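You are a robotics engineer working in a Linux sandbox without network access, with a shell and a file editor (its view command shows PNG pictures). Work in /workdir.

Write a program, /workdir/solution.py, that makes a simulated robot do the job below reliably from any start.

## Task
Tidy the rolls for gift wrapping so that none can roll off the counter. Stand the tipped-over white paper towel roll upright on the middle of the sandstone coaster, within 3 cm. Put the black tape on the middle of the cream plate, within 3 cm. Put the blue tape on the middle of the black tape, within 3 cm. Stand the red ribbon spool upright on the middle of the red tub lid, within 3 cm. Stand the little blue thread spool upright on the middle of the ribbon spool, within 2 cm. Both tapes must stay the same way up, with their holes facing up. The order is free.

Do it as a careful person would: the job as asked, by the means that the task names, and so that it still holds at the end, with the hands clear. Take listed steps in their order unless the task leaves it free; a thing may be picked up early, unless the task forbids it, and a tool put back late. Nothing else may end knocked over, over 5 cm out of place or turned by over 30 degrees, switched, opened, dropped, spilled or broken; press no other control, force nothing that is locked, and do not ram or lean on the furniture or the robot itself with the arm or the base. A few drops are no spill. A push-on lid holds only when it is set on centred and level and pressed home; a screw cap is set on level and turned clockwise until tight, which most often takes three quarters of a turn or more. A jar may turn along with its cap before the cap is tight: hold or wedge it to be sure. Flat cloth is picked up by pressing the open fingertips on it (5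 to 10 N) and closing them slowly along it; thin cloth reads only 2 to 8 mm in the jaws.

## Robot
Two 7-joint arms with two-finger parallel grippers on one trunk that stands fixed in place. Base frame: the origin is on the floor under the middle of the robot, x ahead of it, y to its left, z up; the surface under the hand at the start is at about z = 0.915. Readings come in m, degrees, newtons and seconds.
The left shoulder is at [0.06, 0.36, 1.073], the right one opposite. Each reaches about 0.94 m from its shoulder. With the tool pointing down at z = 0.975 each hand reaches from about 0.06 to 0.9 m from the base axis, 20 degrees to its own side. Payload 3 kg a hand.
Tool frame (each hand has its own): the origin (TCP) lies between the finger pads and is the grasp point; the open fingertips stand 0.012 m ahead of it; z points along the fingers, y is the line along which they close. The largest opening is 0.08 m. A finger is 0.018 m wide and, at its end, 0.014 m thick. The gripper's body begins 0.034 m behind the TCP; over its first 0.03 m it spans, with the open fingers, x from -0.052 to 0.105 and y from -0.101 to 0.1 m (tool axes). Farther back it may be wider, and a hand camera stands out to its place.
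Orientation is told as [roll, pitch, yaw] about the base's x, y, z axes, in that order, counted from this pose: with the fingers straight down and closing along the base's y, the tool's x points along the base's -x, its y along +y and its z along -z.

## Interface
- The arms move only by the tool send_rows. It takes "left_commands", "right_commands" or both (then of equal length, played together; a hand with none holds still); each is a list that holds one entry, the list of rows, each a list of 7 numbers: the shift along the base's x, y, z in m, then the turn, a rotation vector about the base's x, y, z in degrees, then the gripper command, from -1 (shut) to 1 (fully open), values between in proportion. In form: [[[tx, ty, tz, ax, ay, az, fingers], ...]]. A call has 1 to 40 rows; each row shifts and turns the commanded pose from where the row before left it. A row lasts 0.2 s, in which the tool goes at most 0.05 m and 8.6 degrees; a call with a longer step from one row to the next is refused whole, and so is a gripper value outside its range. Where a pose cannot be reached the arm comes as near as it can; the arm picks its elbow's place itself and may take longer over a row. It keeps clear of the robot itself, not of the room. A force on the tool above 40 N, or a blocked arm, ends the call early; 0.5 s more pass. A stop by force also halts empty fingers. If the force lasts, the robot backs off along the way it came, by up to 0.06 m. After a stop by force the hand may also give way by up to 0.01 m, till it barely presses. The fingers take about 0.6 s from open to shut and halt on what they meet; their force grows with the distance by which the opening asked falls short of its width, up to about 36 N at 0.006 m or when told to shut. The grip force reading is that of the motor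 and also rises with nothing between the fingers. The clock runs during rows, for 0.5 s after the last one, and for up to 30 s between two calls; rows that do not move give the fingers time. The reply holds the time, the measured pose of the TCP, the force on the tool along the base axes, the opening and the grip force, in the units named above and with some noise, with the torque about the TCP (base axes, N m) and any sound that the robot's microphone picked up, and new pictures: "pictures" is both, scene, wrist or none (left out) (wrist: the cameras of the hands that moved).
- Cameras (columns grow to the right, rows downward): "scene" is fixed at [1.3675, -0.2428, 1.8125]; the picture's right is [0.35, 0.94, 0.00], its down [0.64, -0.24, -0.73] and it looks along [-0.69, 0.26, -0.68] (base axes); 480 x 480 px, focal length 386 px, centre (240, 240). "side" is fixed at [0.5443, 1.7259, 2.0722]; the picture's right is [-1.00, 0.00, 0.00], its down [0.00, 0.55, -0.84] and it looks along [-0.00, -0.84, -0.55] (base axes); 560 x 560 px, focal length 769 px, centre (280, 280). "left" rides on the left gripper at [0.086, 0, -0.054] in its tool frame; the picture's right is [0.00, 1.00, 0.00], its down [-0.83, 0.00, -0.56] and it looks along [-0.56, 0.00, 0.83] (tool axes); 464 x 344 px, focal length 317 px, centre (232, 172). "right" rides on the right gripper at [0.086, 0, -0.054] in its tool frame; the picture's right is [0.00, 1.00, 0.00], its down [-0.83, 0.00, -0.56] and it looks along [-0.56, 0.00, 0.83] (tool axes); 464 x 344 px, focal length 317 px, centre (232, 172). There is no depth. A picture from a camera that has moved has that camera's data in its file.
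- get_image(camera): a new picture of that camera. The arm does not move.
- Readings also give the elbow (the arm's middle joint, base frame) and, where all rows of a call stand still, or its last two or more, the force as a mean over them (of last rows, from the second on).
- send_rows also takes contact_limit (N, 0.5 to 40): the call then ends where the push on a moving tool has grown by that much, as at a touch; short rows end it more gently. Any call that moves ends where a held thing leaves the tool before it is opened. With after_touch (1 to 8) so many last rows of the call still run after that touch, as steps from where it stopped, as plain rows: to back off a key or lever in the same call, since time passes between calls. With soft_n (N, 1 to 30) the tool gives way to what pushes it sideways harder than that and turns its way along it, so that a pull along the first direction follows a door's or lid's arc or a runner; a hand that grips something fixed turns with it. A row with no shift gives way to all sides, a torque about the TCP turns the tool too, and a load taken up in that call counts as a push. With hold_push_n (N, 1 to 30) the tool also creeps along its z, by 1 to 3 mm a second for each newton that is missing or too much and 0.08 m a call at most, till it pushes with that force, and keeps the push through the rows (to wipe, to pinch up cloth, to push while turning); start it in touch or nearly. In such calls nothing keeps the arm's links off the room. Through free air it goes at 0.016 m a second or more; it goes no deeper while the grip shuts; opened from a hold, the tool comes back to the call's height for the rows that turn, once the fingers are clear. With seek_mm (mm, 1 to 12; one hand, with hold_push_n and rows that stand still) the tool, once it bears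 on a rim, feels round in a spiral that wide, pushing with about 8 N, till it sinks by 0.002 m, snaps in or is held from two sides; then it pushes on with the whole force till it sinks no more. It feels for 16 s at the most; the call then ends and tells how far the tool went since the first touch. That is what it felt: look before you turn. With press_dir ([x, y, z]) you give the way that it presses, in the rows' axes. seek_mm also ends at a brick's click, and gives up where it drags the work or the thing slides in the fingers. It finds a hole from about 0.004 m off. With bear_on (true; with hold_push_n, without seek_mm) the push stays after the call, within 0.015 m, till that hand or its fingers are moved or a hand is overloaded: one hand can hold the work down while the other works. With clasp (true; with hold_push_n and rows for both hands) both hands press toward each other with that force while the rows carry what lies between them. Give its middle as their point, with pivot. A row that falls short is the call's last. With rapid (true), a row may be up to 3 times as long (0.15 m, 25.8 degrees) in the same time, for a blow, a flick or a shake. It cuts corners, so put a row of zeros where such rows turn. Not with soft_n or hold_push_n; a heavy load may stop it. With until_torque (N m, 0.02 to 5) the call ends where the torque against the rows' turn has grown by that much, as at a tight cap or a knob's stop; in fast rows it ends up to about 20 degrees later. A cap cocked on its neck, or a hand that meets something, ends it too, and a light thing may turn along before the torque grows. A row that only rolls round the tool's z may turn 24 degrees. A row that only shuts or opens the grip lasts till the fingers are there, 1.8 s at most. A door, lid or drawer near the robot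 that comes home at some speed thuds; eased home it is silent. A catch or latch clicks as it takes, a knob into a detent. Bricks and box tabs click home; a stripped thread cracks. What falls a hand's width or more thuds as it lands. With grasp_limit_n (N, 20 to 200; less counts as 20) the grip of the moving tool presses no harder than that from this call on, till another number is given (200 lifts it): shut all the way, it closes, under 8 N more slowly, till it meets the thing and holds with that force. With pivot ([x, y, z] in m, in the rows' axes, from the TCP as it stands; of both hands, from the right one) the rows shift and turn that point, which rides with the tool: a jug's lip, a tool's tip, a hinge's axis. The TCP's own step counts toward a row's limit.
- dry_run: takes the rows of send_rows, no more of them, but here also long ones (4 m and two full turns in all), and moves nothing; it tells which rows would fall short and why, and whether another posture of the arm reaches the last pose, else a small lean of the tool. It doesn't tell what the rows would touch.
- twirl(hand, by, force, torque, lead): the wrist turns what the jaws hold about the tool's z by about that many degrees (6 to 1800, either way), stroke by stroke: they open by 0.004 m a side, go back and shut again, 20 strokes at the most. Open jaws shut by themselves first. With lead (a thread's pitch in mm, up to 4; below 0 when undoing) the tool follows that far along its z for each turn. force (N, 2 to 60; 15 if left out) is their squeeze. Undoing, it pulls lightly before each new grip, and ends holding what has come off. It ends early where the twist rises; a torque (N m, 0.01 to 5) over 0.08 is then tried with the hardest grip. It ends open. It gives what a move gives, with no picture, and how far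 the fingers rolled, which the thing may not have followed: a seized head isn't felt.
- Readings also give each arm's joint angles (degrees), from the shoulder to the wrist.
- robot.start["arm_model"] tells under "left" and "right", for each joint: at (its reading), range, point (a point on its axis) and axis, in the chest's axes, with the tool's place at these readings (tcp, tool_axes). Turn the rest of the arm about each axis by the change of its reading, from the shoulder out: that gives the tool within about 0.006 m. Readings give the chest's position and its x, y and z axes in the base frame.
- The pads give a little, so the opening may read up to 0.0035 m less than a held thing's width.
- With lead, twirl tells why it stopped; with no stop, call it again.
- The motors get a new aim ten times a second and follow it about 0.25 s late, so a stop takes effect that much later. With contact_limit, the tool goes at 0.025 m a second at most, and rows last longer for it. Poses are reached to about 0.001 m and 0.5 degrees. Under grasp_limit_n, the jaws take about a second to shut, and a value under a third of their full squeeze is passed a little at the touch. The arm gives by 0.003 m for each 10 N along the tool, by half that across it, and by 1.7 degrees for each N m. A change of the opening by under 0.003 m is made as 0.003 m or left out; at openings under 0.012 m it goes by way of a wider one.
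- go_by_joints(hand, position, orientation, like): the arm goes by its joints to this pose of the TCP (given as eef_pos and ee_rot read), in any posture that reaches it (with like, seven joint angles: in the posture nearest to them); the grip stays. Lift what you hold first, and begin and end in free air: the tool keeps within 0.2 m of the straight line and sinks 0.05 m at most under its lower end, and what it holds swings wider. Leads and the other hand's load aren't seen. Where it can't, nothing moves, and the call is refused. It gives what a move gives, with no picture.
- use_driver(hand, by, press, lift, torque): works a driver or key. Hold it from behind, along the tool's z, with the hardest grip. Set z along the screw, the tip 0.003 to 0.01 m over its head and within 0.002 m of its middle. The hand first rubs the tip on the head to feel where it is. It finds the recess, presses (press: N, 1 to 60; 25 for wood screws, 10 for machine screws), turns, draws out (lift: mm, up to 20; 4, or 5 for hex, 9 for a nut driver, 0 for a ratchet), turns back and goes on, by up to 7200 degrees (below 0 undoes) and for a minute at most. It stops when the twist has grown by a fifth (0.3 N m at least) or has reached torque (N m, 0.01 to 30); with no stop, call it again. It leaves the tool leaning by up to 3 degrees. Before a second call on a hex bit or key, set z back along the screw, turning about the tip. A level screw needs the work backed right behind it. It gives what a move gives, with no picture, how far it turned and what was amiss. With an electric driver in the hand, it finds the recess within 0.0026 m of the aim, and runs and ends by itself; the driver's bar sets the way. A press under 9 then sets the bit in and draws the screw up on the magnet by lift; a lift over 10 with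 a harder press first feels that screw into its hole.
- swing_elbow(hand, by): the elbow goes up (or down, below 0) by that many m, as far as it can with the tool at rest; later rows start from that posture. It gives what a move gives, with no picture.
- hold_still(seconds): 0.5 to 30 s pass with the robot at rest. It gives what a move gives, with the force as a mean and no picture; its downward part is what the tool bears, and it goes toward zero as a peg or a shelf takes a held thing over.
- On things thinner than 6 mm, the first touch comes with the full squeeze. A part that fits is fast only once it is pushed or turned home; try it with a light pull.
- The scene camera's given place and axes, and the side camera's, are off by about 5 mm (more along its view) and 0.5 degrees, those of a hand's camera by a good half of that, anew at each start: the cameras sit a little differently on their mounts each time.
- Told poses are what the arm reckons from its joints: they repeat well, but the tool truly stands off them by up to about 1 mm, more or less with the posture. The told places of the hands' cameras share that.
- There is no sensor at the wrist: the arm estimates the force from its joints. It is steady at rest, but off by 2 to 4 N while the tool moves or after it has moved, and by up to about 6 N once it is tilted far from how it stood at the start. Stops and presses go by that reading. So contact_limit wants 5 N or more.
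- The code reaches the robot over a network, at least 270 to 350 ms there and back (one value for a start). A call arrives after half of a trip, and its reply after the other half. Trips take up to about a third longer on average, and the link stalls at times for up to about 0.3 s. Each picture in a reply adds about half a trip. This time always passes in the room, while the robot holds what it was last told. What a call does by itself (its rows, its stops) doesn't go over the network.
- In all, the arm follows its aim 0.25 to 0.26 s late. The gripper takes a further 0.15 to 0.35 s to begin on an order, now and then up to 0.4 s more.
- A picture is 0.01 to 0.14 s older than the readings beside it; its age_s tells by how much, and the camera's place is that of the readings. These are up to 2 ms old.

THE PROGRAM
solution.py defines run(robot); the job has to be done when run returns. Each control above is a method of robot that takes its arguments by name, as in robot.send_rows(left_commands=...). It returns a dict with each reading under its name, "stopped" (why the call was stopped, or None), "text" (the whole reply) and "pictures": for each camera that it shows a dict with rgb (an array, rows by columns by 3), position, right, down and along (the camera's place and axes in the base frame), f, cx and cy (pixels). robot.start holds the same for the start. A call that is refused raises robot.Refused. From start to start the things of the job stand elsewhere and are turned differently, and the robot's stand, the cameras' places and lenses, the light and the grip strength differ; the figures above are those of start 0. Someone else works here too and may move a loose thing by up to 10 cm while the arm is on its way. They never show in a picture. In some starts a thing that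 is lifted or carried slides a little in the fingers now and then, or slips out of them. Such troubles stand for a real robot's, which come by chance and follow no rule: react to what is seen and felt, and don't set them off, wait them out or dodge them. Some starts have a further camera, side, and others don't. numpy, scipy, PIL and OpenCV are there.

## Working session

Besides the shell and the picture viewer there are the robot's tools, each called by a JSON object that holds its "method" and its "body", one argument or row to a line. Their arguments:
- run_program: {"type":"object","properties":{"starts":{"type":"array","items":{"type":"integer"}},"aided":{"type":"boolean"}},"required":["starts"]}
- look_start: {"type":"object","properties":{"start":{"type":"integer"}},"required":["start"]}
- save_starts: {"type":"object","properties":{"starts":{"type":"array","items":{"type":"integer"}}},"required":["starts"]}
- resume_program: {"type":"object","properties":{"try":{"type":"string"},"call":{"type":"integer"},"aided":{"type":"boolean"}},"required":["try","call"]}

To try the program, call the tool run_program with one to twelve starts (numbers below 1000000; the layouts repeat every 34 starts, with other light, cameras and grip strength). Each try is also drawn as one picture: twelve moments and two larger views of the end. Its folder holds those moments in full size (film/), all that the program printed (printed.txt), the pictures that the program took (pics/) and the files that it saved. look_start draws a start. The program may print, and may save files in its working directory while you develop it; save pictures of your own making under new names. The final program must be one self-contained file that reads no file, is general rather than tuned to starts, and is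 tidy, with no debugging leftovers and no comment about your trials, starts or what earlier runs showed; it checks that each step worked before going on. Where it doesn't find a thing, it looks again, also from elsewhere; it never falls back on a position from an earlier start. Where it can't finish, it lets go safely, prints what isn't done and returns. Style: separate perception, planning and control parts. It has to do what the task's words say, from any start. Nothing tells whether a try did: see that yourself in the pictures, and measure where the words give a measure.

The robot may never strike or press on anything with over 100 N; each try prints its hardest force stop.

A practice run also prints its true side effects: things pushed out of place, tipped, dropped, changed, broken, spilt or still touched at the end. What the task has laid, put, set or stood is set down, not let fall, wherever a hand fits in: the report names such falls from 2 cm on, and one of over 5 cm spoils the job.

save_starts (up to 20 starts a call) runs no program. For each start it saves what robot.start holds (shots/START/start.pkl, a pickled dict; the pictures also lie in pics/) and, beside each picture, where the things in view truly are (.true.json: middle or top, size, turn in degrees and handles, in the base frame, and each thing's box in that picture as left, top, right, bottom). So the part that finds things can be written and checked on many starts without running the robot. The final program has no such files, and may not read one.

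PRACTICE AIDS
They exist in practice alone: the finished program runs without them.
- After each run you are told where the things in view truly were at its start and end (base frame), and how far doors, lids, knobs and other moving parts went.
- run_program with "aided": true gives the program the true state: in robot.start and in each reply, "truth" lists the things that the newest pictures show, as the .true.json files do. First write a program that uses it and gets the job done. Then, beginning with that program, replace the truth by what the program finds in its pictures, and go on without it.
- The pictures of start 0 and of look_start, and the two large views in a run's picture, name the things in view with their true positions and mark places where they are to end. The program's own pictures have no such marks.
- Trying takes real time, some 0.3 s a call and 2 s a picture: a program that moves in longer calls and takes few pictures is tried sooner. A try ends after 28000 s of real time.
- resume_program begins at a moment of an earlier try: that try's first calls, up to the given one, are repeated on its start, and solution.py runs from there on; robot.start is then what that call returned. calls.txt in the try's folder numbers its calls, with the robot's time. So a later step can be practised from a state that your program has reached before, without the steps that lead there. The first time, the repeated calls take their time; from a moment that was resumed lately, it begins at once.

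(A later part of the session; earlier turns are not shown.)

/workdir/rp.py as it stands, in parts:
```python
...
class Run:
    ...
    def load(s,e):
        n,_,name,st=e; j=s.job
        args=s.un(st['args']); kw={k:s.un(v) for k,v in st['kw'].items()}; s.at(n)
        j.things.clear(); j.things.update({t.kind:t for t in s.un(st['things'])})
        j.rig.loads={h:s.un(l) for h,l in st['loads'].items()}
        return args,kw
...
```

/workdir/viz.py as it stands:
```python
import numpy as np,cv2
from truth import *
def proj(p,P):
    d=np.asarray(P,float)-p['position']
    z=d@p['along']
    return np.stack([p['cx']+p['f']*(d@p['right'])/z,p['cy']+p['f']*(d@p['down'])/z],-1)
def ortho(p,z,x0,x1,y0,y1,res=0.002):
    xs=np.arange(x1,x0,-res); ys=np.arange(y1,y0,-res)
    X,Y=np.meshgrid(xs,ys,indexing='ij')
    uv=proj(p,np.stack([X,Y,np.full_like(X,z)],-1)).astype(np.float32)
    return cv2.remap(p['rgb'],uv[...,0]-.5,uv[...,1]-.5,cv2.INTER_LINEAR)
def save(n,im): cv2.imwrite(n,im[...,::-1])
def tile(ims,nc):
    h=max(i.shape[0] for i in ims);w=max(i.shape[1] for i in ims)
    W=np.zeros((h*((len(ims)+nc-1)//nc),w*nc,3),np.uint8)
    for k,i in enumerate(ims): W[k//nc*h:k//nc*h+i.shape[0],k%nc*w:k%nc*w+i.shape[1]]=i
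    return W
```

```bash
cd /workdir && ls runs | tail -14; ls runs/019_start191; cat runs/019_start191/log.txt | cut -c1-220 | sed -n '1,400p' | grep -n -i -E "176|175|174|177|stop" | head -30; cat dev.py | head -120
```

```text
018_start149
018_start150
019_start170
019_start171
019_start172
019_start173
019_start176
019_start179
019_start180
019_start181
019_start187
019_start191
019_start197
019_start199
calls.txt
film
film.png
log.pkl
log.txt
pics
printed.txt
solution.py
31:  70.1   #35 send r 4 (449 -213 994) (-0 0 50) q (18 -16 3 149 1 48 -30) F (-1 1 -1) w 0.0/25 stopped in row 4 (right hand): the held thing left the tool; the comma
70: 127.9   #66 send r 9 (407 182 951) (-0 0 125) q (44 24 15 104 -8 52 -62) F (-1 0 -3) w 17.7/31 stopped in row 7 (right hand): the force on the tool changed by as muc
99: 176.7   #91 send l 8 (432 163 1005) (0 -0 -15) q (11 -18 17 147 6 49 8) F (0 0 1) w 16.1/31 
100: 176.7   track black tape [le92 ri93 sc94 si95] -> <black tape (446 209 946) l0 b-10 q0.72 w0.58 err(-0 2 1) t0> 0.1s
101: 176.7 set_down left (444 208 970)
102: 180.9   #96 send l 9 (432 162 987) (0 -0 -15) q (11 -16 18 149 6 46 8) F (1 0 2) w 16.1/31 stopped in row 7 (left hand): the force on the tool changed by as much
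103: 180.9 let_go left <blue tape (444 208 982) l0 b-177 q0.99 w0.70 err(0 1 0) t0>
108: 186.6   confirm blue tape [le101 ri102] -> [True <blue tape (444 207 982) l0 b-177 q1.00 w1.56 err(-0 0 0) t0>] 0.1s
134: 233.4   #126 send l 9 (789 524 1041) (-0 -0 -10) q (-5 41 -12 64 8 76 -26) F (-0 0 2) w 59.5/31 stopped in row 7 (left hand): the force on the tool changed by as much
166: 284.6   #156 send l 9 (790 525 1077) (-0 -10 5) q (-2 32 -15 76 11 63 -13) F (1 1 3) w 24.7/31 stopped in row 8 (left hand): the force on the tool changed by as much
186: 344.2   track paper towel roll [ri172 sc173 si174] -> <paper towel roll (867 -427 950) l90 b-14 q0.60 w0.68 err(-2 1 -1) t90> 0.3s
187: 347.0   #175 send r 1 (837 -420 1007) (-0 12 166) q (-2 40 -3 73 0 56 -170) F (-1 1 0) w 79.8/0 
188: 350.9   #176 send r 13 (847 -422 956) (0 12 167) q (-3 45 -2 72 -0 51 -170) F (-0 0 -1) w 79.8/0 stopped in row 13 (right hand): the force on the tool passed its limit
189: 352.9   #177 send r 1 (847 -422 956) (0 12 167) q (-3 45 -2 72 -0 51 -170) F (-0 -0 -1) w 56.7/28 
205: 382.6   #183 send r 20 (510 -465 1040) (180 75 -59) q (-12 2 24 156 -114 98 -22) F (-4 0 -3) w 56.2/27 stopped in row 16 (right hand): the force on the tool changed by as mu
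241: 436.7   #217 send r 9 (513 -469 1180) (0 0 10) q (-4 -17 -8 121 -2 76 -22) F (0 1 -1) w 56.2/30 stopped in row 7 (right hand): the force on the tool changed by as muc
256: 455.3   confirm blue tape [le229 sc230 si231] -> [True <blue tape (445 208 982) l0 b-177 q1.00 w1.78 err(1 1 0) t0>] 0.1s


# ---- development logging ----
import pickle as _pk, time as _time, traceback as _tb, resource as _rs, warnings as _w
_w.filterwarnings('ignore',message='Gimbal')
_F=open('log.txt','w',buffering=1)
_TN={ROLL:'paper towel roll',COASTER:'sandstone coaster',BLACK_TAPE:'duct tape',BLUE_TAPE:'masking tape',PLATE:'side plate',RIBBON:'ribbon spool',THREAD:'thread spool',LID:'food tub lid'}
_TRUE={}; _NOW=[0.,0]
np.set_printoptions(precision=1,suppress=True,linewidth=220)
def _say(*a): print('%6.1f'%_NOW[0],*a,file=_F)
def _dump(*x):
    with open('log.pkl','ab') as f: _pk.dump(x,f)
def _ang(p): return Rotation.from_matrix(p.R @ TOOL_DOWN).as_euler('xyz', degrees=True)
def _v(x,k=1000): return '('+' '.join('%.0f'%(k*y) for y in x)+')'
class _Robot:
    def __init__(s,r): s._r=r; s.start=r.start; s.Refused=r.Refused; s.n=0; s.note('start',{},r.start)
    def note(s,name,k,r):
        _NOW[:]=r.get('time_s',_NOW[0]),s.n
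        tr=r.get('truth'); tr=tr['things'] if isinstance(tr,dict) else tr
        for t in tr or []: _TRUE[t['name']]=t
        q=dict(r); q.pop('text',None)
        q['pictures']={c:dict(p,rgb=cv2.imencode('.jpg',p['rgb'][...,::-1],[1,92])[1]) for c,p in r.get('pictures',{}).items()}
        _dump(s.n,name,k,q)
    def __getattr__(s,name):
        def call(**k):
            s.n+=1
            try: r=getattr(s._r,name)(**k)
            except s.Refused as e: _say('  #%d REFUSED'%s.n,name,e); raise
            s.note(name,k,r)
            if name!='get_image':
                hs=[h for h in HANDS if h+'_commands' in k] or [k.get('hand') or 'left']
                h=hs[0]
                _say('  #%d'%s.n,name[:4],''.join(x[0] for x in hs),len(k.get(h+'_commands',[[]])[0]),_v(r[h+'_eef_pos']),_v(r[h+'_ee_rot'],1),'q',_v(r[h+'_joint angles'],1),'F',_v(r[h+'_force'],1),'w %.1f/%.0f'%(r[h+'_grip_width']*1000,r[h+'_grasp_force']),(r['stopped'] or '')[:70],*[l for l in r.get('text','').split('\n') if 'sound' in l.lower()])
            return r
        return call
def _d(x):
    if isinstance(x,Kind): return x.name
    if isinstance(x,Step): return x.kind.name
    if isinstance(x,Thing):
        t=_TRUE.get(_TN[x.kind]); e=' err%s t%s'%(_v(x.centre-t['centre']),t.get('tilt')) if t else ''
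        return '<%s %s l%.0f b%.0f q%.2f w%.2f%s>'%(x.kind.name,_v(x.centre),x.lean,bearing(x.axis),x.quality,x.weight,e)
    if isinstance(x,Plan): return '<plan %.0f %s g%s%s r%s%s>'%(x.cost,x.hand,_v(x.grasp.pose.p),_v(_ang(x.grasp.pose),1),_v(x.release.p),_v(_ang(x.release),1))
    if isinstance(x,Pose): return '<%s%s>'%(_v(x.p),_v(_ang(x),1))
    if isinstance(x,Shot): return x.camera[:2]+str(x.n)
    if isinstance(x,(list,tuple)): return '['+' '.join(_d(y) for y in x[:4])+']'
    if isinstance(x,np.ndarray): return _v(np.degrees(x),1) if x.shape==(7,) else _v(x)
    if isinstance(x,float): return '%.2f'%x
    return str(x)[:30] if isinstance(x,(str,bool,int,type(None))) else ''
def _plain(x):
    if isinstance(x,Kind): return ('K',x.name)
    if isinstance(x,Thing): return ('T',x.kind.name,x.centre,x.axis,x.spin,x.quality,x.weight)
    if isinstance(x,Shot): return ('S',x.n)
    if isinstance(x,Pose): return ('P',x.p,x.R)
    if isinstance(x,(list,tuple)): return [_plain(y) for y in x]
    return x
_JOB=[]
def _wrap(cls,name,pre=False):
    f=getattr(cls,name)
    def g(self,*a,**k):
        if pre: name=='rest' or _say(name,*map(_d,a))
        else:
            j=_JOB[0]; _dump(_NOW[1],'state',name,dict(args=_plain(a),kw={q:_plain(v) for q,v in k.items()},things=_plain(list(j.things.values())),loads={h:_plain(l) for h,l in j.rig.loads.items()}))
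        t=_time.process_time()
        try: r=f(self,*a,**k)
        except Setback as e:
            if not hasattr(e,'said'): _say('SETBACK in',name,e); e.said=1
            raise
        except Exception as e:
            if not hasattr(e,'said'): _say('EXC',_tb.format_exc()); e.said=1
            raise
        if not pre:
            shown=[r,self.rig.held(a[0])] if name=='has_turned' else r
            if name=='confirm': shown=[a[0] not in self.lost,self.things[a[0]]]
            if name=='best_release': shown=r[:2]; a=a[:1]
            _say(' ',name,*[_d(x) if not isinstance(x,Thing) else x.kind.name for x in a[:2]],'->',_d(shown),'%.1fs'%(_time.process_time()-t))
        return r
    setattr(cls,name,g)
for _n in ('attempt','pick','line_up','set_down','put_aside','lower_anywhere','let_go','find_again','inspect','move_aside','survey','rest','give_up_load','draw_out'): _wrap(Job,_n,True)
for _n in ('find','track','look_closely','confirm'): _wrap(Scene,_n)
_wrap(Job,'has_turned')
for _n in ('transfer','best_release','viewpoint'): _wrap(Planner,_n)
def _patch():
    raw,init,survey=Cameras.raw,Job.__init__,Job.survey
    def r(self,c):
        s=raw(self,c); s.n=_NOW[1]; return s
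    def i(self,robot): init(self,robot); _JOB[:]=[self]
    def sv(self):
        survey(self); R=self.planner.clutter.relief
        _dump(_NOW[1],'setup','',dict(mounts=self.cameras.mounts,counter=self.cameras.counter,relief={k:v for k,v in vars(R).items() if k!='grid'}))
    Cameras.raw,Job.__init__,Job.survey=r,i,sv
_patch()
_run=run
def run(robot):
    try: _run(_Robot(robot))
    except Exception: _say(_tb.format_exc()); raise
    finally: _say('end; MB',_rs.getrusage(0).ru_maxrss//1024,'cpu',_time.process_time())
```

```bash
cd /workdir && sed -n 178,200p runs/019_start191/log.txt | cut -c1-260; grep -h "passed its limit" runs/01[2-9]*/log.txt | cut -c1-200; grep -l "passed its limit" runs/01[2-9]*/log.txt; cat src/e_arm.py | sed -n 1,140p; sed -n 1,60p rp.py
```

```text
 303.6   transfer paper towel roll (512 -469 922) -> <plan 26 right g(848 -421 956)(0 12 166) r(509 -464 1042)(-180 78 -59)> 28.0s
 303.6   transfer paper towel roll (420 -330 915) -> <plan 28 right g(867 -426 956)(0 12 166) r(420 -324 1055)(-180 78 -89)> 27.6s
 303.6   transfer paper towel roll (520 -260 915) -> <plan 17 right g(867 -426 956)(0 12 166) r(517 -255 1055)(-180 78 -59)> 27.0s
 303.6   transfer paper towel roll (560 -600 915) -> <plan 37 right g(829 -416 956)(0 6 166) r(556 -596 1015)(-180 84 -44)> 21.4s
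 303.6 pick right paper towel roll 
 340.0   #167 send r 24 (817 -413 1107) (0 12 166) q (-2 32 -2 71 -2 65 -169) F (0 0 -1) w 79.8/0 
 340.0   track paper towel roll [ri168 sc169 si170] -> <paper towel roll (867 -427 950) l90 b-14 q0.75 w1.06 err(-2 1 -1) t90> 0.3s
 344.2   #171 send r 7 (835 -419 1016) (0 12 166) q (-2 39 -3 73 -0 56 -170) F (-1 0 0) w 79.8/0 
 344.2   track paper towel roll [ri172 sc173 si174] -> <paper towel roll (867 -427 950) l90 b-14 q0.60 w0.68 err(-2 1 -1) t90> 0.3s
 347.0   #175 send r 1 (837 -420 1007) (-0 12 166) q (-2 40 -3 73 0 56 -170) F (-1 1 0) w 79.8/0 
 350.9   #176 send r 13 (847 -422 956) (0 12 167) q (-3 45 -2 72 -0 51 -170) F (-0 0 -1) w 79.8/0 stopped in row 13 (right hand): the force on the tool passed its limit
 352.9   #177 send r 1 (847 -422 956) (0 12 167) q (-3 45 -2 72 -0 51 -170) F (-0 -0 -1) w 56.7/28 
 354.7   #178 send r 4 (846 -422 1005) (0 12 167) q (-3 42 -2 70 -1 57 -170) F (1 -0 -4) w 56.2/27 
 354.7 line_up right coaster
 354.7   best_release right -> [13.44 <(508 -463 1042)(179 78 -60)>] 13.0s
 376.2   #179 send r 38 (510 -463 1093) (180 78 -58) q (-12 -11 23 157 -112 86 -30) F (-2 -1 -3) w 56.2/27 
 376.2   has_turned right -> [True <paper towel roll (513 -469 1113) l4 b-61 q1.00 w0.00 err(-2 2 -2) t4>] 0.0s
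 376.2   best_release right -> [2000.00 None] 0.0s
 376.2 SETBACK in line_up the coaster cannot be reached with this grasp
 377.7   #181 send r 1 (510 -463 1093) (180 78 -58) q (-12 -12 23 157 -112 85 -30) F (-2 -1 -3) w 56.2/27 
 377.7 put_aside right
 377.7   best_release right -> [2000.00 None] 0.0s
 377.7   best_release right -> [2000.00 None] 0.0s
 361.7   #179 send r 13 (682 -156 1053) (177 77 28) q (5 13 9 132 162 69 8) F (2 4 -2) w 54.4/30 stopped in row 9 (right hand): the force on the tool passed its limit 
 361.7 SETBACK in line_up the right hand did not arrive (stopped in row 9 (right hand): the force on the tool passed its limit at 93 N (the readings are from after the stop); the commanded pose is now
 392.8   #198 send r 4 (450 -302 954) (1 -6 -119) q (-48 -27 60 152 25 48 110) F (0 -1 -1) w 54.4/31 stopped in row 4 (right hand): the force on the tool passed its limit 
 392.8 SETBACK in put_aside the right hand did not arrive (stopped in row 4 (right hand): the force on the tool passed its limit at 112 N (the readings are from after the stop); the commanded pose is 
 350.9   #176 send r 13 (847 -422 956) (0 12 167) q (-3 45 -2 72 -0 51 -170) F (-0 0 -1) w 79.8/0 stopped in row 13 (right hand): the force on the tool passed its limit
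runs/017_start133/log.txt
runs/019_start191/log.txt


# ======================================================================================
# Planning: the arm and the room round it
# ======================================================================================

FULL_OPENING = 0.08
CAMERA_PLACE = np.array([0.086, 0., -0.054])
CAMERA_LEAN = 34.

# Balls (x, y, z, radius) in the tool frame that cover the palm, the camera and the last links.
HAND_BALLS = np.array(
    [[0, y, z, 0.031] for y in (-0.075, -0.038, 0, 0.038, 0.075) for z in (-0.064, -0.088)]
    + [[0, y, -0.048, 0.018] for y in (-0.09, 0.09)]
    + [[0, y, -0.135, 0.03] for y in (-0.07, 0.07)]
    + [[0, 0, z, 0.048] for z in (-0.135, -0.175, -0.215, -0.26)]
    + [[0.094, 0, -0.065, 0.025], [0.055, 0, -0.085, 0.022], [-0.038, 0, -0.062, 0.022]])
# Balls (back from the wrist, sideways along its axis, radius) that cover the forearm.
FOREARM_BALLS = ((0, 0.015, 0.056), (0, -0.075, 0.056), (0.07, -0.085, 0.04), (0.12, -0.075, 0.04),
                 (0.17, -0.045, 0.052), (0.23, 0, 0.063), (0.29, 0, 0.063), (0.34, 0, 0.063))


def finger_balls(opening):
    return np.array([[0, side * (opening / 2 + out), z, radius] for side in (-1, 1)
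                     for out, z, radius in ((0.007, 0.002, 0.011), (0.013, -0.022, 0.014))])


class Arm:
    """One arm's kinematics, for many postures at once. Joint angles are in radians."""

    def __init__(self, model, chest, chest_axes):
        self.at, self.limits = np.radians(model['at']), np.radians(model['range'])
        self.points = np.array(model['point']) @ chest_axes + chest
        self.axes = unit(np.array(model['axis']) @ chest_axes)
        self.tcp = np.array(model['tcp']) @ chest_axes + chest
        self.tool = Rotation.from_matrix((np.array(model['tool_axes']) @ chest_axes).T).as_matrix()
        self.shoulder = self.points[1]
        self.mirror = np.sign(self.axes[4] @ (self.points[3] - self.points[4]))
        self.skews = np.array([np.cross(np.eye(3), axis) for axis in self.axes])

    def forward(self, q):
        """The TCP's places, the tool's axes, and a point on and the direction of each joint."""
        angles = (q - self.at)[..., None, None]
        turns = np.eye(3) + np.sin(angles) * self.skews + (1 - np.cos(angles)) * (self.skews @ self.skews)
        R, shift = np.broadcast_to(np.eye(3), turns[:, 0].shape), 0
        points, axes = np.empty((2, len(q), 7, 3))
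        for j in range(7):
            points[:, j], axes[:, j] = R @ self.points[j] + shift, R @ self.axes[j]
            R = R @ turns[:, j]
            shift = points[:, j] - R @ self.points[j]
        return R @ self.tcp + shift, R @ self.tool, points, axes

    def follow(self, q, places, turns):
        """The postures along paths of the tool, by least joint motion, and how far each misses."""
        postures, misses = [], []
        for place, axes_wanted in zip(places.swapaxes(0, 1), turns.swapaxes(0, 1)):
            for attempt in range(3):
                p, R, points, axes = self.forward(q)
                error = np.c_[place - p, 0.15 * np.cross(R, axes_wanted, axis=1).sum(axis=2)]
                if attempt < 2:
                    J = np.concatenate([np.cross(axes, p[:, None] - points), 0.3 * axes], axis=2)
                    pull = np.linalg.solve(J.swapaxes(1, 2) @ J + 1e-4 * np.eye(6), error[..., None])
                    q = q + np.clip((J @ pull)[..., 0], -0.6, 0.6)
            postures.append(q)
            misses.append(np.linalg.norm(error, axis=1))
        return np.stack(postures, axis=1), np.stack(misses, axis=1)

    def strain(self, q):
        """The cost of postures near a joint's limit or near full stretch."""
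        room = np.degrees(np.minimum(q - self.limits[:, 0], self.limits[:, 1] - q))
        room[..., 3] = np.minimum(room[..., 3], np.degrees(q[..., 3]) - 28)
        beyond = 2 - room.min(axis=-1)
        return 6 * np.sum(np.maximum(0, 1 - room / 14) ** 2, axis=-1) + (BARRED + 50 * beyond) * (beyond > 0)

    def balls(self, q, opening):
        """The centres (postures by balls by 3) and radii of balls that cover the arm and the hand."""
        p, R, points, axes = self.forward(q)
        tool = np.r_[finger_balls(opening), HAND_BALLS]
        shoulder, upper, elbow, wrist = (points[:, j] for j in (1, 2, 3, 4))
        arm = [((shoulder + upper) / 2, 0.07), (upper, 0.07)]
        arm += [(elbow + side * axes[:, 3], 0.064) for side in (-0.05, 0.05)]
        arm += [(wrist + self.mirror * (back * axes[:, 4] + side * axes[:, 5]), radius)
                for back, side, radius in FOREARM_BALLS]
        centres = np.concatenate([p[:, None] + tool[:, :3] @ R.swapaxes(1, 2),
                                  np.stack([centre for centre, _ in arm], axis=1)], axis=1)
        return centres, np.r_[tool[:, 3], [radius for _, radius in arm]]


def distance_from(thing, points):
    """How far the points are from the thing; below zero inside it. The lid includes its tub."""
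    centre, radius, half = thing.centre, thing.kind.radius, thing.kind.height / 2
    if thing.kind is LID:
        centre, radius, half = centre - UP * TUB_HEIGHT / 2, 1.2 * radius, half + TUB_HEIGHT / 2
    offsets = points - centre
    along = offsets @ thing.axis
    out = np.sqrt(np.maximum(dot(offsets, offsets) - along ** 2, 0)) - radius
    along = np.abs(along) - half
    return np.hypot(np.maximum(out, 0), np.maximum(along, 0)) + np.minimum(np.maximum(out, along), 0)


class Clutter:
    """Distances from what the relief holds."""

    def __init__(self, relief):
        self.relief, cell = relief, relief.grid.cell
        taken = np.arange(0.5, 42)[None, None] * cell < relief.heights[..., None]
        outside, inside = ndimage.distance_transform_edt(~taken), ndimage.distance_transform_edt(taken)
        self.field = ((outside - inside + taken - 0.5) * cell).astype(np.float32)

    def distance(self, points):
        grid = self.relief.grid
        index = np.concatenate([grid.index(points), (points[..., 2:] - COUNTER_Z) / grid.cell - 0.5], -1)
        return ndimage.map_coordinates(self.field, np.moveaxis(index, -1, 0), order=1, mode='nearest')

    def height(self, points):
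        index = np.moveaxis(self.relief.grid.index(points), -1, 0)
        return ndimage.map_coordinates(self.relief.heights, index, order=0, mode='nearest')


def closeness(gaps, wanted, weight, least):
    """The cost of coming nearer than wanted; nearer than `least` is barred."""
    gaps = gaps.min(axis=-1)
    return weight * np.maximum(0, 1 - gaps / wanted) ** 2 + BARRED * (gaps < least)


def near_arm(points, radii, centres, sizes):
    """The cost of having balls near to those of the other arm."""
    gaps = [(np.sqrt(dot(points - centre, points - centre)) - radii).min(axis=-1) - size
            for centre, size in zip(centres, sizes)]
    return closeness(np.stack(gaps, axis=-1), 0.14, 20, 0.04)
"""Offline helpers on logged runs: rebuild the program's state at a logged perception or planning call."""
import pickle,glob,numpy as np,cv2,sys,warnings
from viz import save,tile
import sol as S
from sol import *
import os
NEW=os.environ.get('NEW')
np.set_printoptions(precision=3,suppress=True,linewidth=200)
warnings.filterwarnings('ignore',message='Gimbal')
KINDS={k.name:k for k in (ROLL,COASTER,BLACK_TAPE,BLUE_TAPE,PLATE,RIBBON,THREAD,LID)}
TN={ROLL:'paper towel roll',COASTER:'sandstone coaster',BLACK_TAPE:'duct tape',BLUE_TAPE:'masking tape',PLATE:'side plate',RIBBON:'ribbon spool',THREAD:'thread spool',LID:'food tub lid'}
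def ang(p): return Rotation.from_matrix(p.R @ TOOL_DOWN).as_euler('xyz', degrees=True)
class Run:
    class Refused(Exception): pass
    def __init__(s,run,st):
        s.d=f'runs/{run}_start{st}'; s.L=[]
        with open(s.d+'/log.pkl','rb') as f:
            while True:
                try: s.L.append(pickle.load(f))
                except EOFError: break
        s.calls={e[0]:e for e in s.L if e[1] not in('state','setup')}
        s.states=[e for e in s.L if e[1]=='state']
        s.start=s.reply(0); s.job=Job(s); j=s.job
        su=[e[3] for e in s.L if e[1]=='setup']
        if su:
            su=su[0]; j.cameras.mounts,j.cameras.counter=su['mounts'],su['counter']
            R=Relief.__new__(Relief); vars(R).update(su['relief']); R.grid=Grid(0.01); s.relief=R
            if NEW and os.path.exists(s.d+'/relief.pkl'): vars(R).update(pickle.load(open(s.d+'/relief.pkl','rb')))
    def planner(s):
        if not s.job.planner: s.job.planner=Planner(s.job.rig,Clutter(s.relief),s.job.things)
        return s.job.planner
    def reply(s,n):
        r=dict(s.calls[n][3]); P={}
        for c,p in r.get('pictures',{}).items():
            im=cv2.imdecode(p['rgb'],1)
            P[c]=dict(p,rgb=np.ascontiguousarray(im[...,::-1]))
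        r['pictures']=P; return r
    def at(s,n):
        while n not in s.calls or s.calls[n][1]=='get_image': n-=1
        s.job.rig.reading=s.calls[n][3]
    def truth(s,n):
        T={}
        for k in range(n+1):
            tr=s.calls[k][3].get('truth') if k in s.calls else None
            tr=tr['things'] if isinstance(tr,dict) else tr
            for t in tr or []: T[t['name']]=t
        return T
    def get_image(s,camera): return s.reply(s._n)
    def shot(s,n,raw=False):
        s.at(n); s._n=n; c=s.calls[n][2]['camera']
        sh=s.job.cameras.raw(c) if raw else s.job.cameras.take_one(c); sh.n=n; return sh
    def un(s,x):
        if isinstance(x,list): return [s.un(y) for y in x]
        if isinstance(x,tuple) and x and isinstance(x[0],str):
            if x[0]=='K': return KINDS[x[1]]
            if x[0]=='T': return Thing(KINDS[x[1]],*x[2:])
            if x[0]=='S': return s.shot(x[1])
            if x[0]=='P': return Pose(*x[1:])
        return x
    def load(s,e):
```

```bash
cd /workdir && python3 - <<'E'
import pickle
f=open('runs/019_start191/log.pkl','rb')
while True:
    try: x=pickle.load(f)
    except EOFError: break
    if x[0] in (175,176,177,178) and x[1]!='state':
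        q=x[3]; print(x[0],x[1],q.get('stopped'),q.get('right_force'),q.get('right_ft_torque'),q.get('right_eef_pos'))
        for t in (q.get('truth') or []):
            if isinstance(t,dict) and 'roll' in t['name']: print(t)
E
grep -h "^ *[0-9.]* *transfer paper" runs/01[789]*/log.txt | cut -c1-170
```

```text
175 send_rows None [-1.2, 1.0, 0.2] [0.26, -0.19, 0.13] [0.8374, -0.4195, 1.0066]
{'name': 'paper towel roll', 'centre': [0.869, -0.428, 0.951], 'size': [0.072, 0.068, 0.28], 'yaw': 76.0, 'tilt': 90, 'foot_top_z': [0.906, 0.995]}
176 send_rows stopped in row 13 (right hand): the force on the tool passed its limit at 40 N (the readings are from after the stop); the commanded pose is now the measured one [-0.3, 0.1, -0.7] [0.16, 0.09, -0.05] [0.8473, -0.4222, 0.9563]
{'name': 'paper towel roll', 'centre': [0.869, -0.428, 0.951], 'size': [0.072, 0.068, 0.28], 'yaw': 76.0, 'tilt': 90, 'foot_top_z': [0.906, 0.995]}
177 send_rows None [-0.2, -0.1, -1.1] [0.17, 0.03, -0.05] [0.8473, -0.4222, 0.9563]
{'name': 'paper towel roll', 'centre': [0.869, -0.428, 0.951], 'size': [0.072, 0.068, 0.28], 'yaw': 76.0, 'tilt': 90, 'foot_top_z': [0.906, 0.995]}
178 send_rows None [1.0, -0.4, -4.1] [0.06, 0.06, -0.06] [0.8458, -0.4225, 1.0049]
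{'name': 'paper towel roll', 'centre': [0.868, -0.429, 0.999], 'size': [0.072, 0.068, 0.28], 'yaw': 77.0, 'tilt': 90, 'foot_top_z': [0.955, 1.044]}
 261.2   transfer paper towel roll (697 -307 922) -> <plan 26 right g(860 -412 956)(0 6 166) r(691 -308 1122)(0 -84 16)> 12.7s
 338.2   transfer paper towel roll (631 -97 922) -> <plan 18 right g(763 -363 956)(0 0 166) r(628 -102 1122)(61 -90 0)> 13.8s
 278.6   transfer paper towel roll (598 -160 922) -> <plan 13 right g(821 -427 956)(0 -6 -14) r(594 -164 1062)(-0 84 -134)> 13.0s
 284.3   transfer paper towel roll (470 -417 922) -> <plan 53 right g(850 -425 956)(-0 -6 -14) r(470 -411 1082)(0 84 91)> 14.0s
 308.5   transfer paper towel roll (494 -378 922) -> <plan 28 right g(889 -432 956)(0 12 166) r(494 -372 1082)(-180 78 -89)> 13.7s
 310.8   transfer paper towel roll (622 -190 922) -> <plan 12 right g(819 -427 956)(0 -6 -14) r(617 -193 1062)(-0 84 -149)> 7.1s
 415.6   transfer paper towel roll (622 -190 922) -> <plan 11 right g(462 -274 956)(-0 6 62) r(617 -193 1082)(0 -84 32)> 10.9s
 305.3   transfer paper towel roll (598 -254 922) -> <plan 17 right g(768 -427 956)(0 0 166) r(592 -252 1062)(-166 90 0)> 13.3s
 288.6   transfer paper towel roll (419 -463 922) -> <plan 28 right g(807 -437 956)(0 12 166) r(417 -457 1102)(-180 78 -74)> 14.1s
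 312.4   transfer paper towel roll (627 -259 922) -> <plan 14 right g(820 -428 956)(-0 -6 -14) r(622 -257 1062)(0 84 166)> 8.3s
 290.4   transfer paper towel roll (722 -242 922) -> <plan 32 right g(841 -408 956)(0 6 166) r(717 -245 1142)(0 -84 31)> 6.8s
 287.1   transfer paper towel roll (469 -406 922) -> <plan 16 right g(818 -528 956)(0 -6 -14) r(465 -410 1062)(-0 84 -134)> 13.9s
 268.1   transfer paper towel roll (569 -196 922) -> <plan 13 right g(849 -472 956)(-0 -6 -14) r(566 -201 1082)(-0 84 -119)> 13.0s
 276.4   transfer paper towel roll (631 -98 922) -> <plan 28 right g(763 -363 956)(0 0 166) r(628 -103 1122)(61 -90 0)> 16.4s
 308.4   transfer paper towel roll (622 -190 922) -> <plan 12 right g(819 -427 956)(0 -6 -14) r(617 -193 1062)(-0 84 -149)> 9.4s
 327.5   transfer paper towel roll (515 -196 922) -> <plan 15 right g(818 -480 956)(0 -6 -14) r(512 -201 1062)(-0 84 -119)> 31.6s
 272.0   transfer paper towel roll (799 -225 922) -> <plan 20 right g(742 -356 956)(0 0 166) r(796 -230 1142)(61 -90 0)> 2.2s
 282.5   transfer paper towel roll (543 -287 922) -> <plan 14 right g(800 -423 956)(0 0 -14) r(538 -283 1082)(-136 90 0)> 25.1s
 271.3   transfer paper towel roll (543 -199 922) -> <plan 15 right g(818 -378 956)(0 6 166) r(538 -196 1062)(-180 84 -29)> 32.1s
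 304.5   transfer paper towel roll (642 -317 922) -> <plan 17 right g(819 -479 956)(0 -6 -14) r(636 -316 1062)(0 84 166)> 5.9s
 272.7   transfer paper towel roll (455 -432 922) -> <plan 46 right g(851 -473 956)(0 -6 -14) r(451 -436 1082)(-0 84 -134)> 34.2s
 321.3   transfer paper towel roll (616 -292 922) -> <plan 15 right g(760 -463 956)(0 0 166) r(610 -295 1122)(31 -90 0)> 7.8s
 259.3   transfer paper towel roll (566 -188 922) -> <plan 11 right g(822 -428 956)(-0 -6 -14) r(562 -193 1062)(-0 84 -134)> 6.6s
 320.5   transfer paper towel roll (566 -188 922) -> <plan 11 right g(822 -429 956)(-0 -6 -14) r(562 -193 1062)(-0 84 -134)> 6.3s
 274.7   transfer paper towel roll (624 -230 922) -> <plan 16 right g(818 -478 956)(0 -6 -14) r(619 -233 1062)(-0 84 -149)> 28.3s
 299.8   transfer paper towel roll (503 -182 922) -> <plan 14 right g(771 -380 956)(0 0 -14) r(497 -180 1062)(-151 90 0)> 31.1s
 266.2   transfer paper towel roll (551 -95 922) -> <plan 19 right g(819 -378 956)(0 -6 -14) r(548 -100 1062)(-180 -84 -119)> 28.5s
 318.5   transfer paper towel roll (720 -219 922) -> <plan 26 right g(770 -379 956)(0 0 166) r(715 -218 1062)(-166 90 0)> 11.3s
 318.5   transfer paper towel roll (450 -190 915) -> <plan 16 right g(770 -379 956)(0 0 166) r(446 -186 1055)(-136 90 0)> 30.1s
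 318.5   transfer paper towel roll (370 -280 915) -> <plan 15 right g(770 -379 956)(0 0 166) r(367 -275 1055)(-121 90 0)> 28.5s
 413.3   transfer paper towel roll (720 -219 922) -> <plan 6 right g(372 -284 1173)(0 0 30) r(720 -219 1180)(0 0 30)> 0.7s
 457.5   transfer paper towel roll (720 -219 922) -> <plan 5 right g(530 -259 1173)(0 0 30) r(720 -219 1180)(0 0 30)> 0.7s
 302.0   transfer paper towel roll (625 -260 922) -> <plan 19 right g(799 -425 956)(0 0 166) r(619 -259 1042)(-166 90 0)> 1.7s
 273.9   transfer paper towel roll (722 -243 922) -> <plan 34 right g(860 -414 956)(0 12 166) r(717 -246 1122)(0 -78 31)> 13.4s
 273.9   transfer paper towel roll (500 -240 915) -> <plan 43 right g(899 -424 956)(0 12 166) r(496 -236 1035)(-180 78 -44)> 28.2s
 273.9   transfer paper towel roll (500 -360 915) -> <plan 39 right g(860 -414 956)(0 6 166) r(497 -365 1115)(0 -84 61)> 29.0s
 273.9   transfer paper towel roll (460 -120 915) -> <plan 49 right g(899 -424 956)(0 12 166) r(455 -117 1035)(-180 78 -29)> 30.7s
 298.9   transfer paper towel roll (797 -228 922) -> <plan 32 right g(819 -378 956)(-0 -6 -14) r(792 -227 1062)(0 84 166)> 10.4s
 298.9   transfer paper towel roll (480 -210 915) -> <plan 15 right g(819 -378 956)(0 6 166) r(475 -207 1055)(-180 84 -29)> 32.2s
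 397.5   transfer paper towel roll (797 -228 922) -> <plan 7 right g(477 -213 1173)(0 12 50) r(797 -228 1180)(0 12 170)> 1.3s
 336.4   transfer paper towel roll (641 -316 922) -> <plan 31 right g(818 -478 956)(0 -12 -14) r(635 -314 1062)(0 78 166)> 14.6s
 336.4   transfer paper towel roll (470 -320 915) -> <plan 18 right g(818 -478 956)(0 6 166) r(466 -316 1055)(-180 84 -44)> 31.3s
 434.9   transfer paper towel roll (641 -316 922) -> <plan 5 right g(467 -318 1173)(0 0 30) r(641 -316 1180)(0 0 30)> 0.7s
 338.1   transfer paper towel roll (454 -431 922) -> <plan 23 right g(850 -472 956)(0 6 166) r(453 -426 1042)(-180 84 -74)> 27.6s
 338.1   transfer paper towel roll (540 -290 915) -> <plan 23 right g(870 -477 956)(0 12 166) r(536 -286 1055)(-180 78 -44)> 27.2s
 338.1   transfer paper towel roll (420 -270 915) -> <plan 26 right g(870 -477 956)(0 12 166) r(416 -266 1055)(-180 78 -44)> 27.6s
 338.1   transfer paper towel roll (470 -560 915) -> <plan 28 right g(850 -472 956)(0 12 166) r(468 -554 1035)(-180 78 -74)> 27.1s
 314.6   transfer paper towel roll (614 -292 922) -> <plan 27 right g(875 -493 956)(0 -12 -14) r(609 -295 1122)(-180 -78 -149)> 9.0s
 314.6   transfer paper towel roll (450 -290 915) -> <plan 19 right g(817 -478 956)(0 -6 -14) r(447 -295 1055)(-180 -84 -119)> 27.4s
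 314.6   transfer paper towel roll (400 -400 915) -> <plan 21 right g(817 -478 956)(0 6 166) r(398 -394 1055)(-180 84 -74)> 28.6s
 314.6   transfer paper towel roll (450 -170 915) -> <plan 19 right g(817 -478 956)(0 -6 -14) r(449 -176 1055)(-180 -84 -104)> 27.4s
 260.1   transfer paper towel roll (554 -339 922) -> <plan 37 right g(861 -415 956)(0 6 166) r(551 -333 1002)(-180 84 -59)> 25.6s
 260.1   transfer paper towel roll (450 -470 915) -> <plan 107 right g(899 -425 956)(0 12 166) r(453 -465 1035)(180 78 -119)> 25.1s
 260.1   transfer paper towel roll (460 -200 915) -> <plan 62 right g(899 -425 956)(0 12 166) r(456 -196 1035)(-180 78 -44)> 27.0s
 260.1   transfer paper towel roll (580 -190 915) -> <plan 48 right g(861 -415 956)(0 6 166) r(575 -193 1115)(0 -84 31)> 27.2s
 303.6   transfer paper towel roll (512 -469 922) -> <plan 26 right g(848 -421 956)(0 12 166) r(509 -464 1042)(-180 78 -59)> 28.0s
 303.6   transfer paper towel roll (420 -330 915) -> <plan 28 right g(867 -426 956)(0 12 166) r(420 -324 1055)(-180 78 -89)> 27.6s
 303.6   transfer paper towel roll (520 -260 915) -> <plan 17 right g(867 -426 956)(0 12 166) r(517 -255 1055)(-180 78 -59)> 27.0s
 303.6   transfer paper towel roll (560 -600 915) -> <plan 37 right g(829 -416 956)(0 6 166) r(556 -596 1015)(-180 84 -44)> 21.4s
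 404.2   transfer paper towel roll (512 -469 922) -> <plan 2 right g(510 -469 1180)(0 0 10) r(512 -469 1180)(0 0 10)> 0.7s
 309.3   transfer paper towel roll (629 -100 922) -> <plan 31 right g(762 -365 956)(0 0 166) r(631 -106 1122)(106 -90 0)> 3.6s
 309.3   transfer paper towel roll (440 -130 915) -> <plan 16 right g(820 -379 956)(0 6 166) r(435 -127 1055)(-180 84 -29)> 30.8s
 404.0   transfer paper towel roll (629 -100 922) -> <plan 8 right g(436 -130 1173)(0 0 70) r(629 -100 1180)(0 0 100)> 0.9s
 271.1   transfer paper towel roll (471 -416 922) -> <plan 39 right g(870 -429 956)(0 12 166) r(468 -410 1062)(-180 78 -59)> 28.4s
 271.1   transfer paper towel roll (530 -260 915) -> <plan 16 right g(870 -429 956)(0 12 166) r(526 -256 1055)(-180 78 -44)> 30.3s
 368.3   transfer paper towel roll (471 -416 922) -> <plan 4 right g(530 -259 1173)(0 0 30) r(471 -416 1180)(0 0 15)> 0.8s
```

```bash
cd /workdir && for f in runs/01[2-9]*/log.txt; do awk -v f=$f '/pick (right|left) paper/{p=1} p&&/send . 1[0-9] .* 9[56][0-9]\)/{print substr(f,6,13), $6,$7,$8,$9,$10,$11,"F",$21,$22,$23,$26,$27,$28,$29,$32,$33,$34,$35,$36,$37,$38,$39; p=0}' $f; done | cut -c1-150 | sort -k6,6n | awk '{print}' | head -90
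```

```text
012_start69/l (769 -377 957) (0 -12 -14) F (-1 -0 2)            
019_start181/ (874 -494 955) (-0 -12 -14) F (-3 2 6)            
013_start128/ (869 -378 956) (-0 -11 -14) F (-2 -0 5)            
012_start41/l (819 -428 957) (0 -6 -14) F (-2 -1 -0)            
012_start43/l (821 -476 955) (-0 -6 -14) F (1 -0 1)            
012_start44/l (850 -474 955) (0 -6 -14) F (-1 -2 0)            
012_start47/l (817 -476 955) (0 -6 -14) F (-0 -1 0)            
012_start68/l (820 -376 956) (0 -6 -14) F (-0 1 0)            
012_start73/l (820 -477 956) (0 -6 -14) F (-1 -0 1)            
013_start116/ (772 -379 957) (-0 -6 -14) F (0 -0 0)            
013_start121/ (818 -477 956) (0 -6 -14) F (1 -0 2)            
013_start122/ (847 -472 955) (0 -6 -14) F (-2 1 3)            
013_start127/ (801 -375 956) (0 -6 -14) F (0 -0 1)            
017_start130/ (820 -427 956) (-0 -6 -14) F (-1 0 -1)            
017_start131/ (851 -425 956) (0 -6 -14) F (-1 -0 0)            
017_start133/ (820 -426 958) (-0 -6 -14) F (0 -1 -2)            
017_start138/ (821 -429 956) (-0 -6 -14) F (0 0 1)            
017_start140/ (818 -528 956) (-0 -6 -14) F (0 0 0)            
017_start156/ (849 -473 956) (-0 -6 -14) F (1 0 -1)            
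018_start133/ (819 -428 955) (0 -6 -14) F (1 0 -1)            
018_start141/ (818 -480 955) (0 -6 -14) F (1 -0 0)            
018_start145/ (820 -479 955) (0 -6 -14) F (-1 2 1)            
018_start146/ (851 -473 956) (0 -6 -14) F (0 0 2)            
018_start148/ (822 -427 956) (-0 -6 -14) F (1 1 -1)            
018_start148/ (822 -428 956) (-0 -6 -14) F (-0 2 -2)            
018_start149/ (818 -477 956) (0 -6 -14) F (0 -1 1)            
019_start170/ (819 -378 956) (0 -6 -14) F (-2 -1 0)            
012_start42/l (800 -372 956) (0 -0 -15) F (-3 -1 2)            
012_start45/l (779 -468 957) (-0 0 166) F (-0 -1 1)            
012_start46/l (783 -417 956) (-0 0 166) F (-2 -2 2)            
013_start118/ (770 -375 955) (0 0 -14) F (-1 -2 -0)            
013_start120/ (762 -462 956) (0 -0 166) F (0 -0 1)            
013_start124/ (792 -409 956) (0 0 167) F (-1 0 3)            
013_start126/ (729 -368 957) (-0 0 167) F (-0 0 2)            
017_start129/ (762 -365 956) (0 -0 167) F (-1 2 -0)            
017_start134/ (768 -427 957) (-0 -0 166) F (1 3 0)            
018_start129/ (763 -362 954) (-0 -0 166) F (-1 2 0)            
018_start142/ (743 -356 955) (0 -0 166) F (-2 -2 -2)            
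018_start143/ (800 -422 956) (0 0 -14) F (0 0 0)            
018_start147/ (759 -464 956) (-0 0 167) F (1 -1 2)            
018_start150/ (770 -379 956) (-0 0 -14) F (-2 0 -1)            
019_start171/ (770 -380 956) (0 -0 166) F (-0 -0 -1)            
019_start172/ (800 -425 955) (0 0 166) F (2 -1 -0)            
012_start40/l (760 -366 954) (-0 6 166) F (1 1 -0)            
012_start57/l (841 -407 956) (-0 6 165) F (-0 -1 -1)            
013_start117/ (840 -409 956) (-0 6 166) F (-0 -0 -1)            
017_start125/ (860 -414 955) (-0 6 167) F (-1 -0 -0)            
017_start133/ (461 -274 957) (0 6 62) F (2 -0 -2)            
017_start139/ (840 -409 956) (0 6 166) F (3 -0 3)            
018_start144/ (818 -378 956) (0 6 167) F (0 1 2)            
019_start176/ (818 -380 956) (-0 6 166) F (0 1 3)            
019_start179/ (818 -478 956) (-0 6 167) F (-0 -1 0)            
019_start180/ (850 -472 956) (0 6 166) F (2 -1 2)            
019_start187/ (861 -414 956) (0 6 166) F (-0 -1 1)            
019_start197/ (820 -380 956) (-0 6 166) F (1 -0 0)            
013_start119/ (901 -424 956) (-0 12 166) F (0 -0 2)            
013_start123/ (871 -429 956) (0 12 166) F (0 -0 1)            
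017_start132/ (889 -432 956) (0 12 166) F (-0 0 0)            
017_start135/ (807 -439 956) (0 12 166) F (-0 2 2)            
019_start173/ (860 -414 956) (0 12 167) F (0 2 2)            
019_start191/ (847 -422 956) (0 12 167) F (-0 0 -1) stopped in row 13 the force on the tool passed its limit
019_start199/ (871 -428 957) (-0 12 166) F (-1 1 1)            
```

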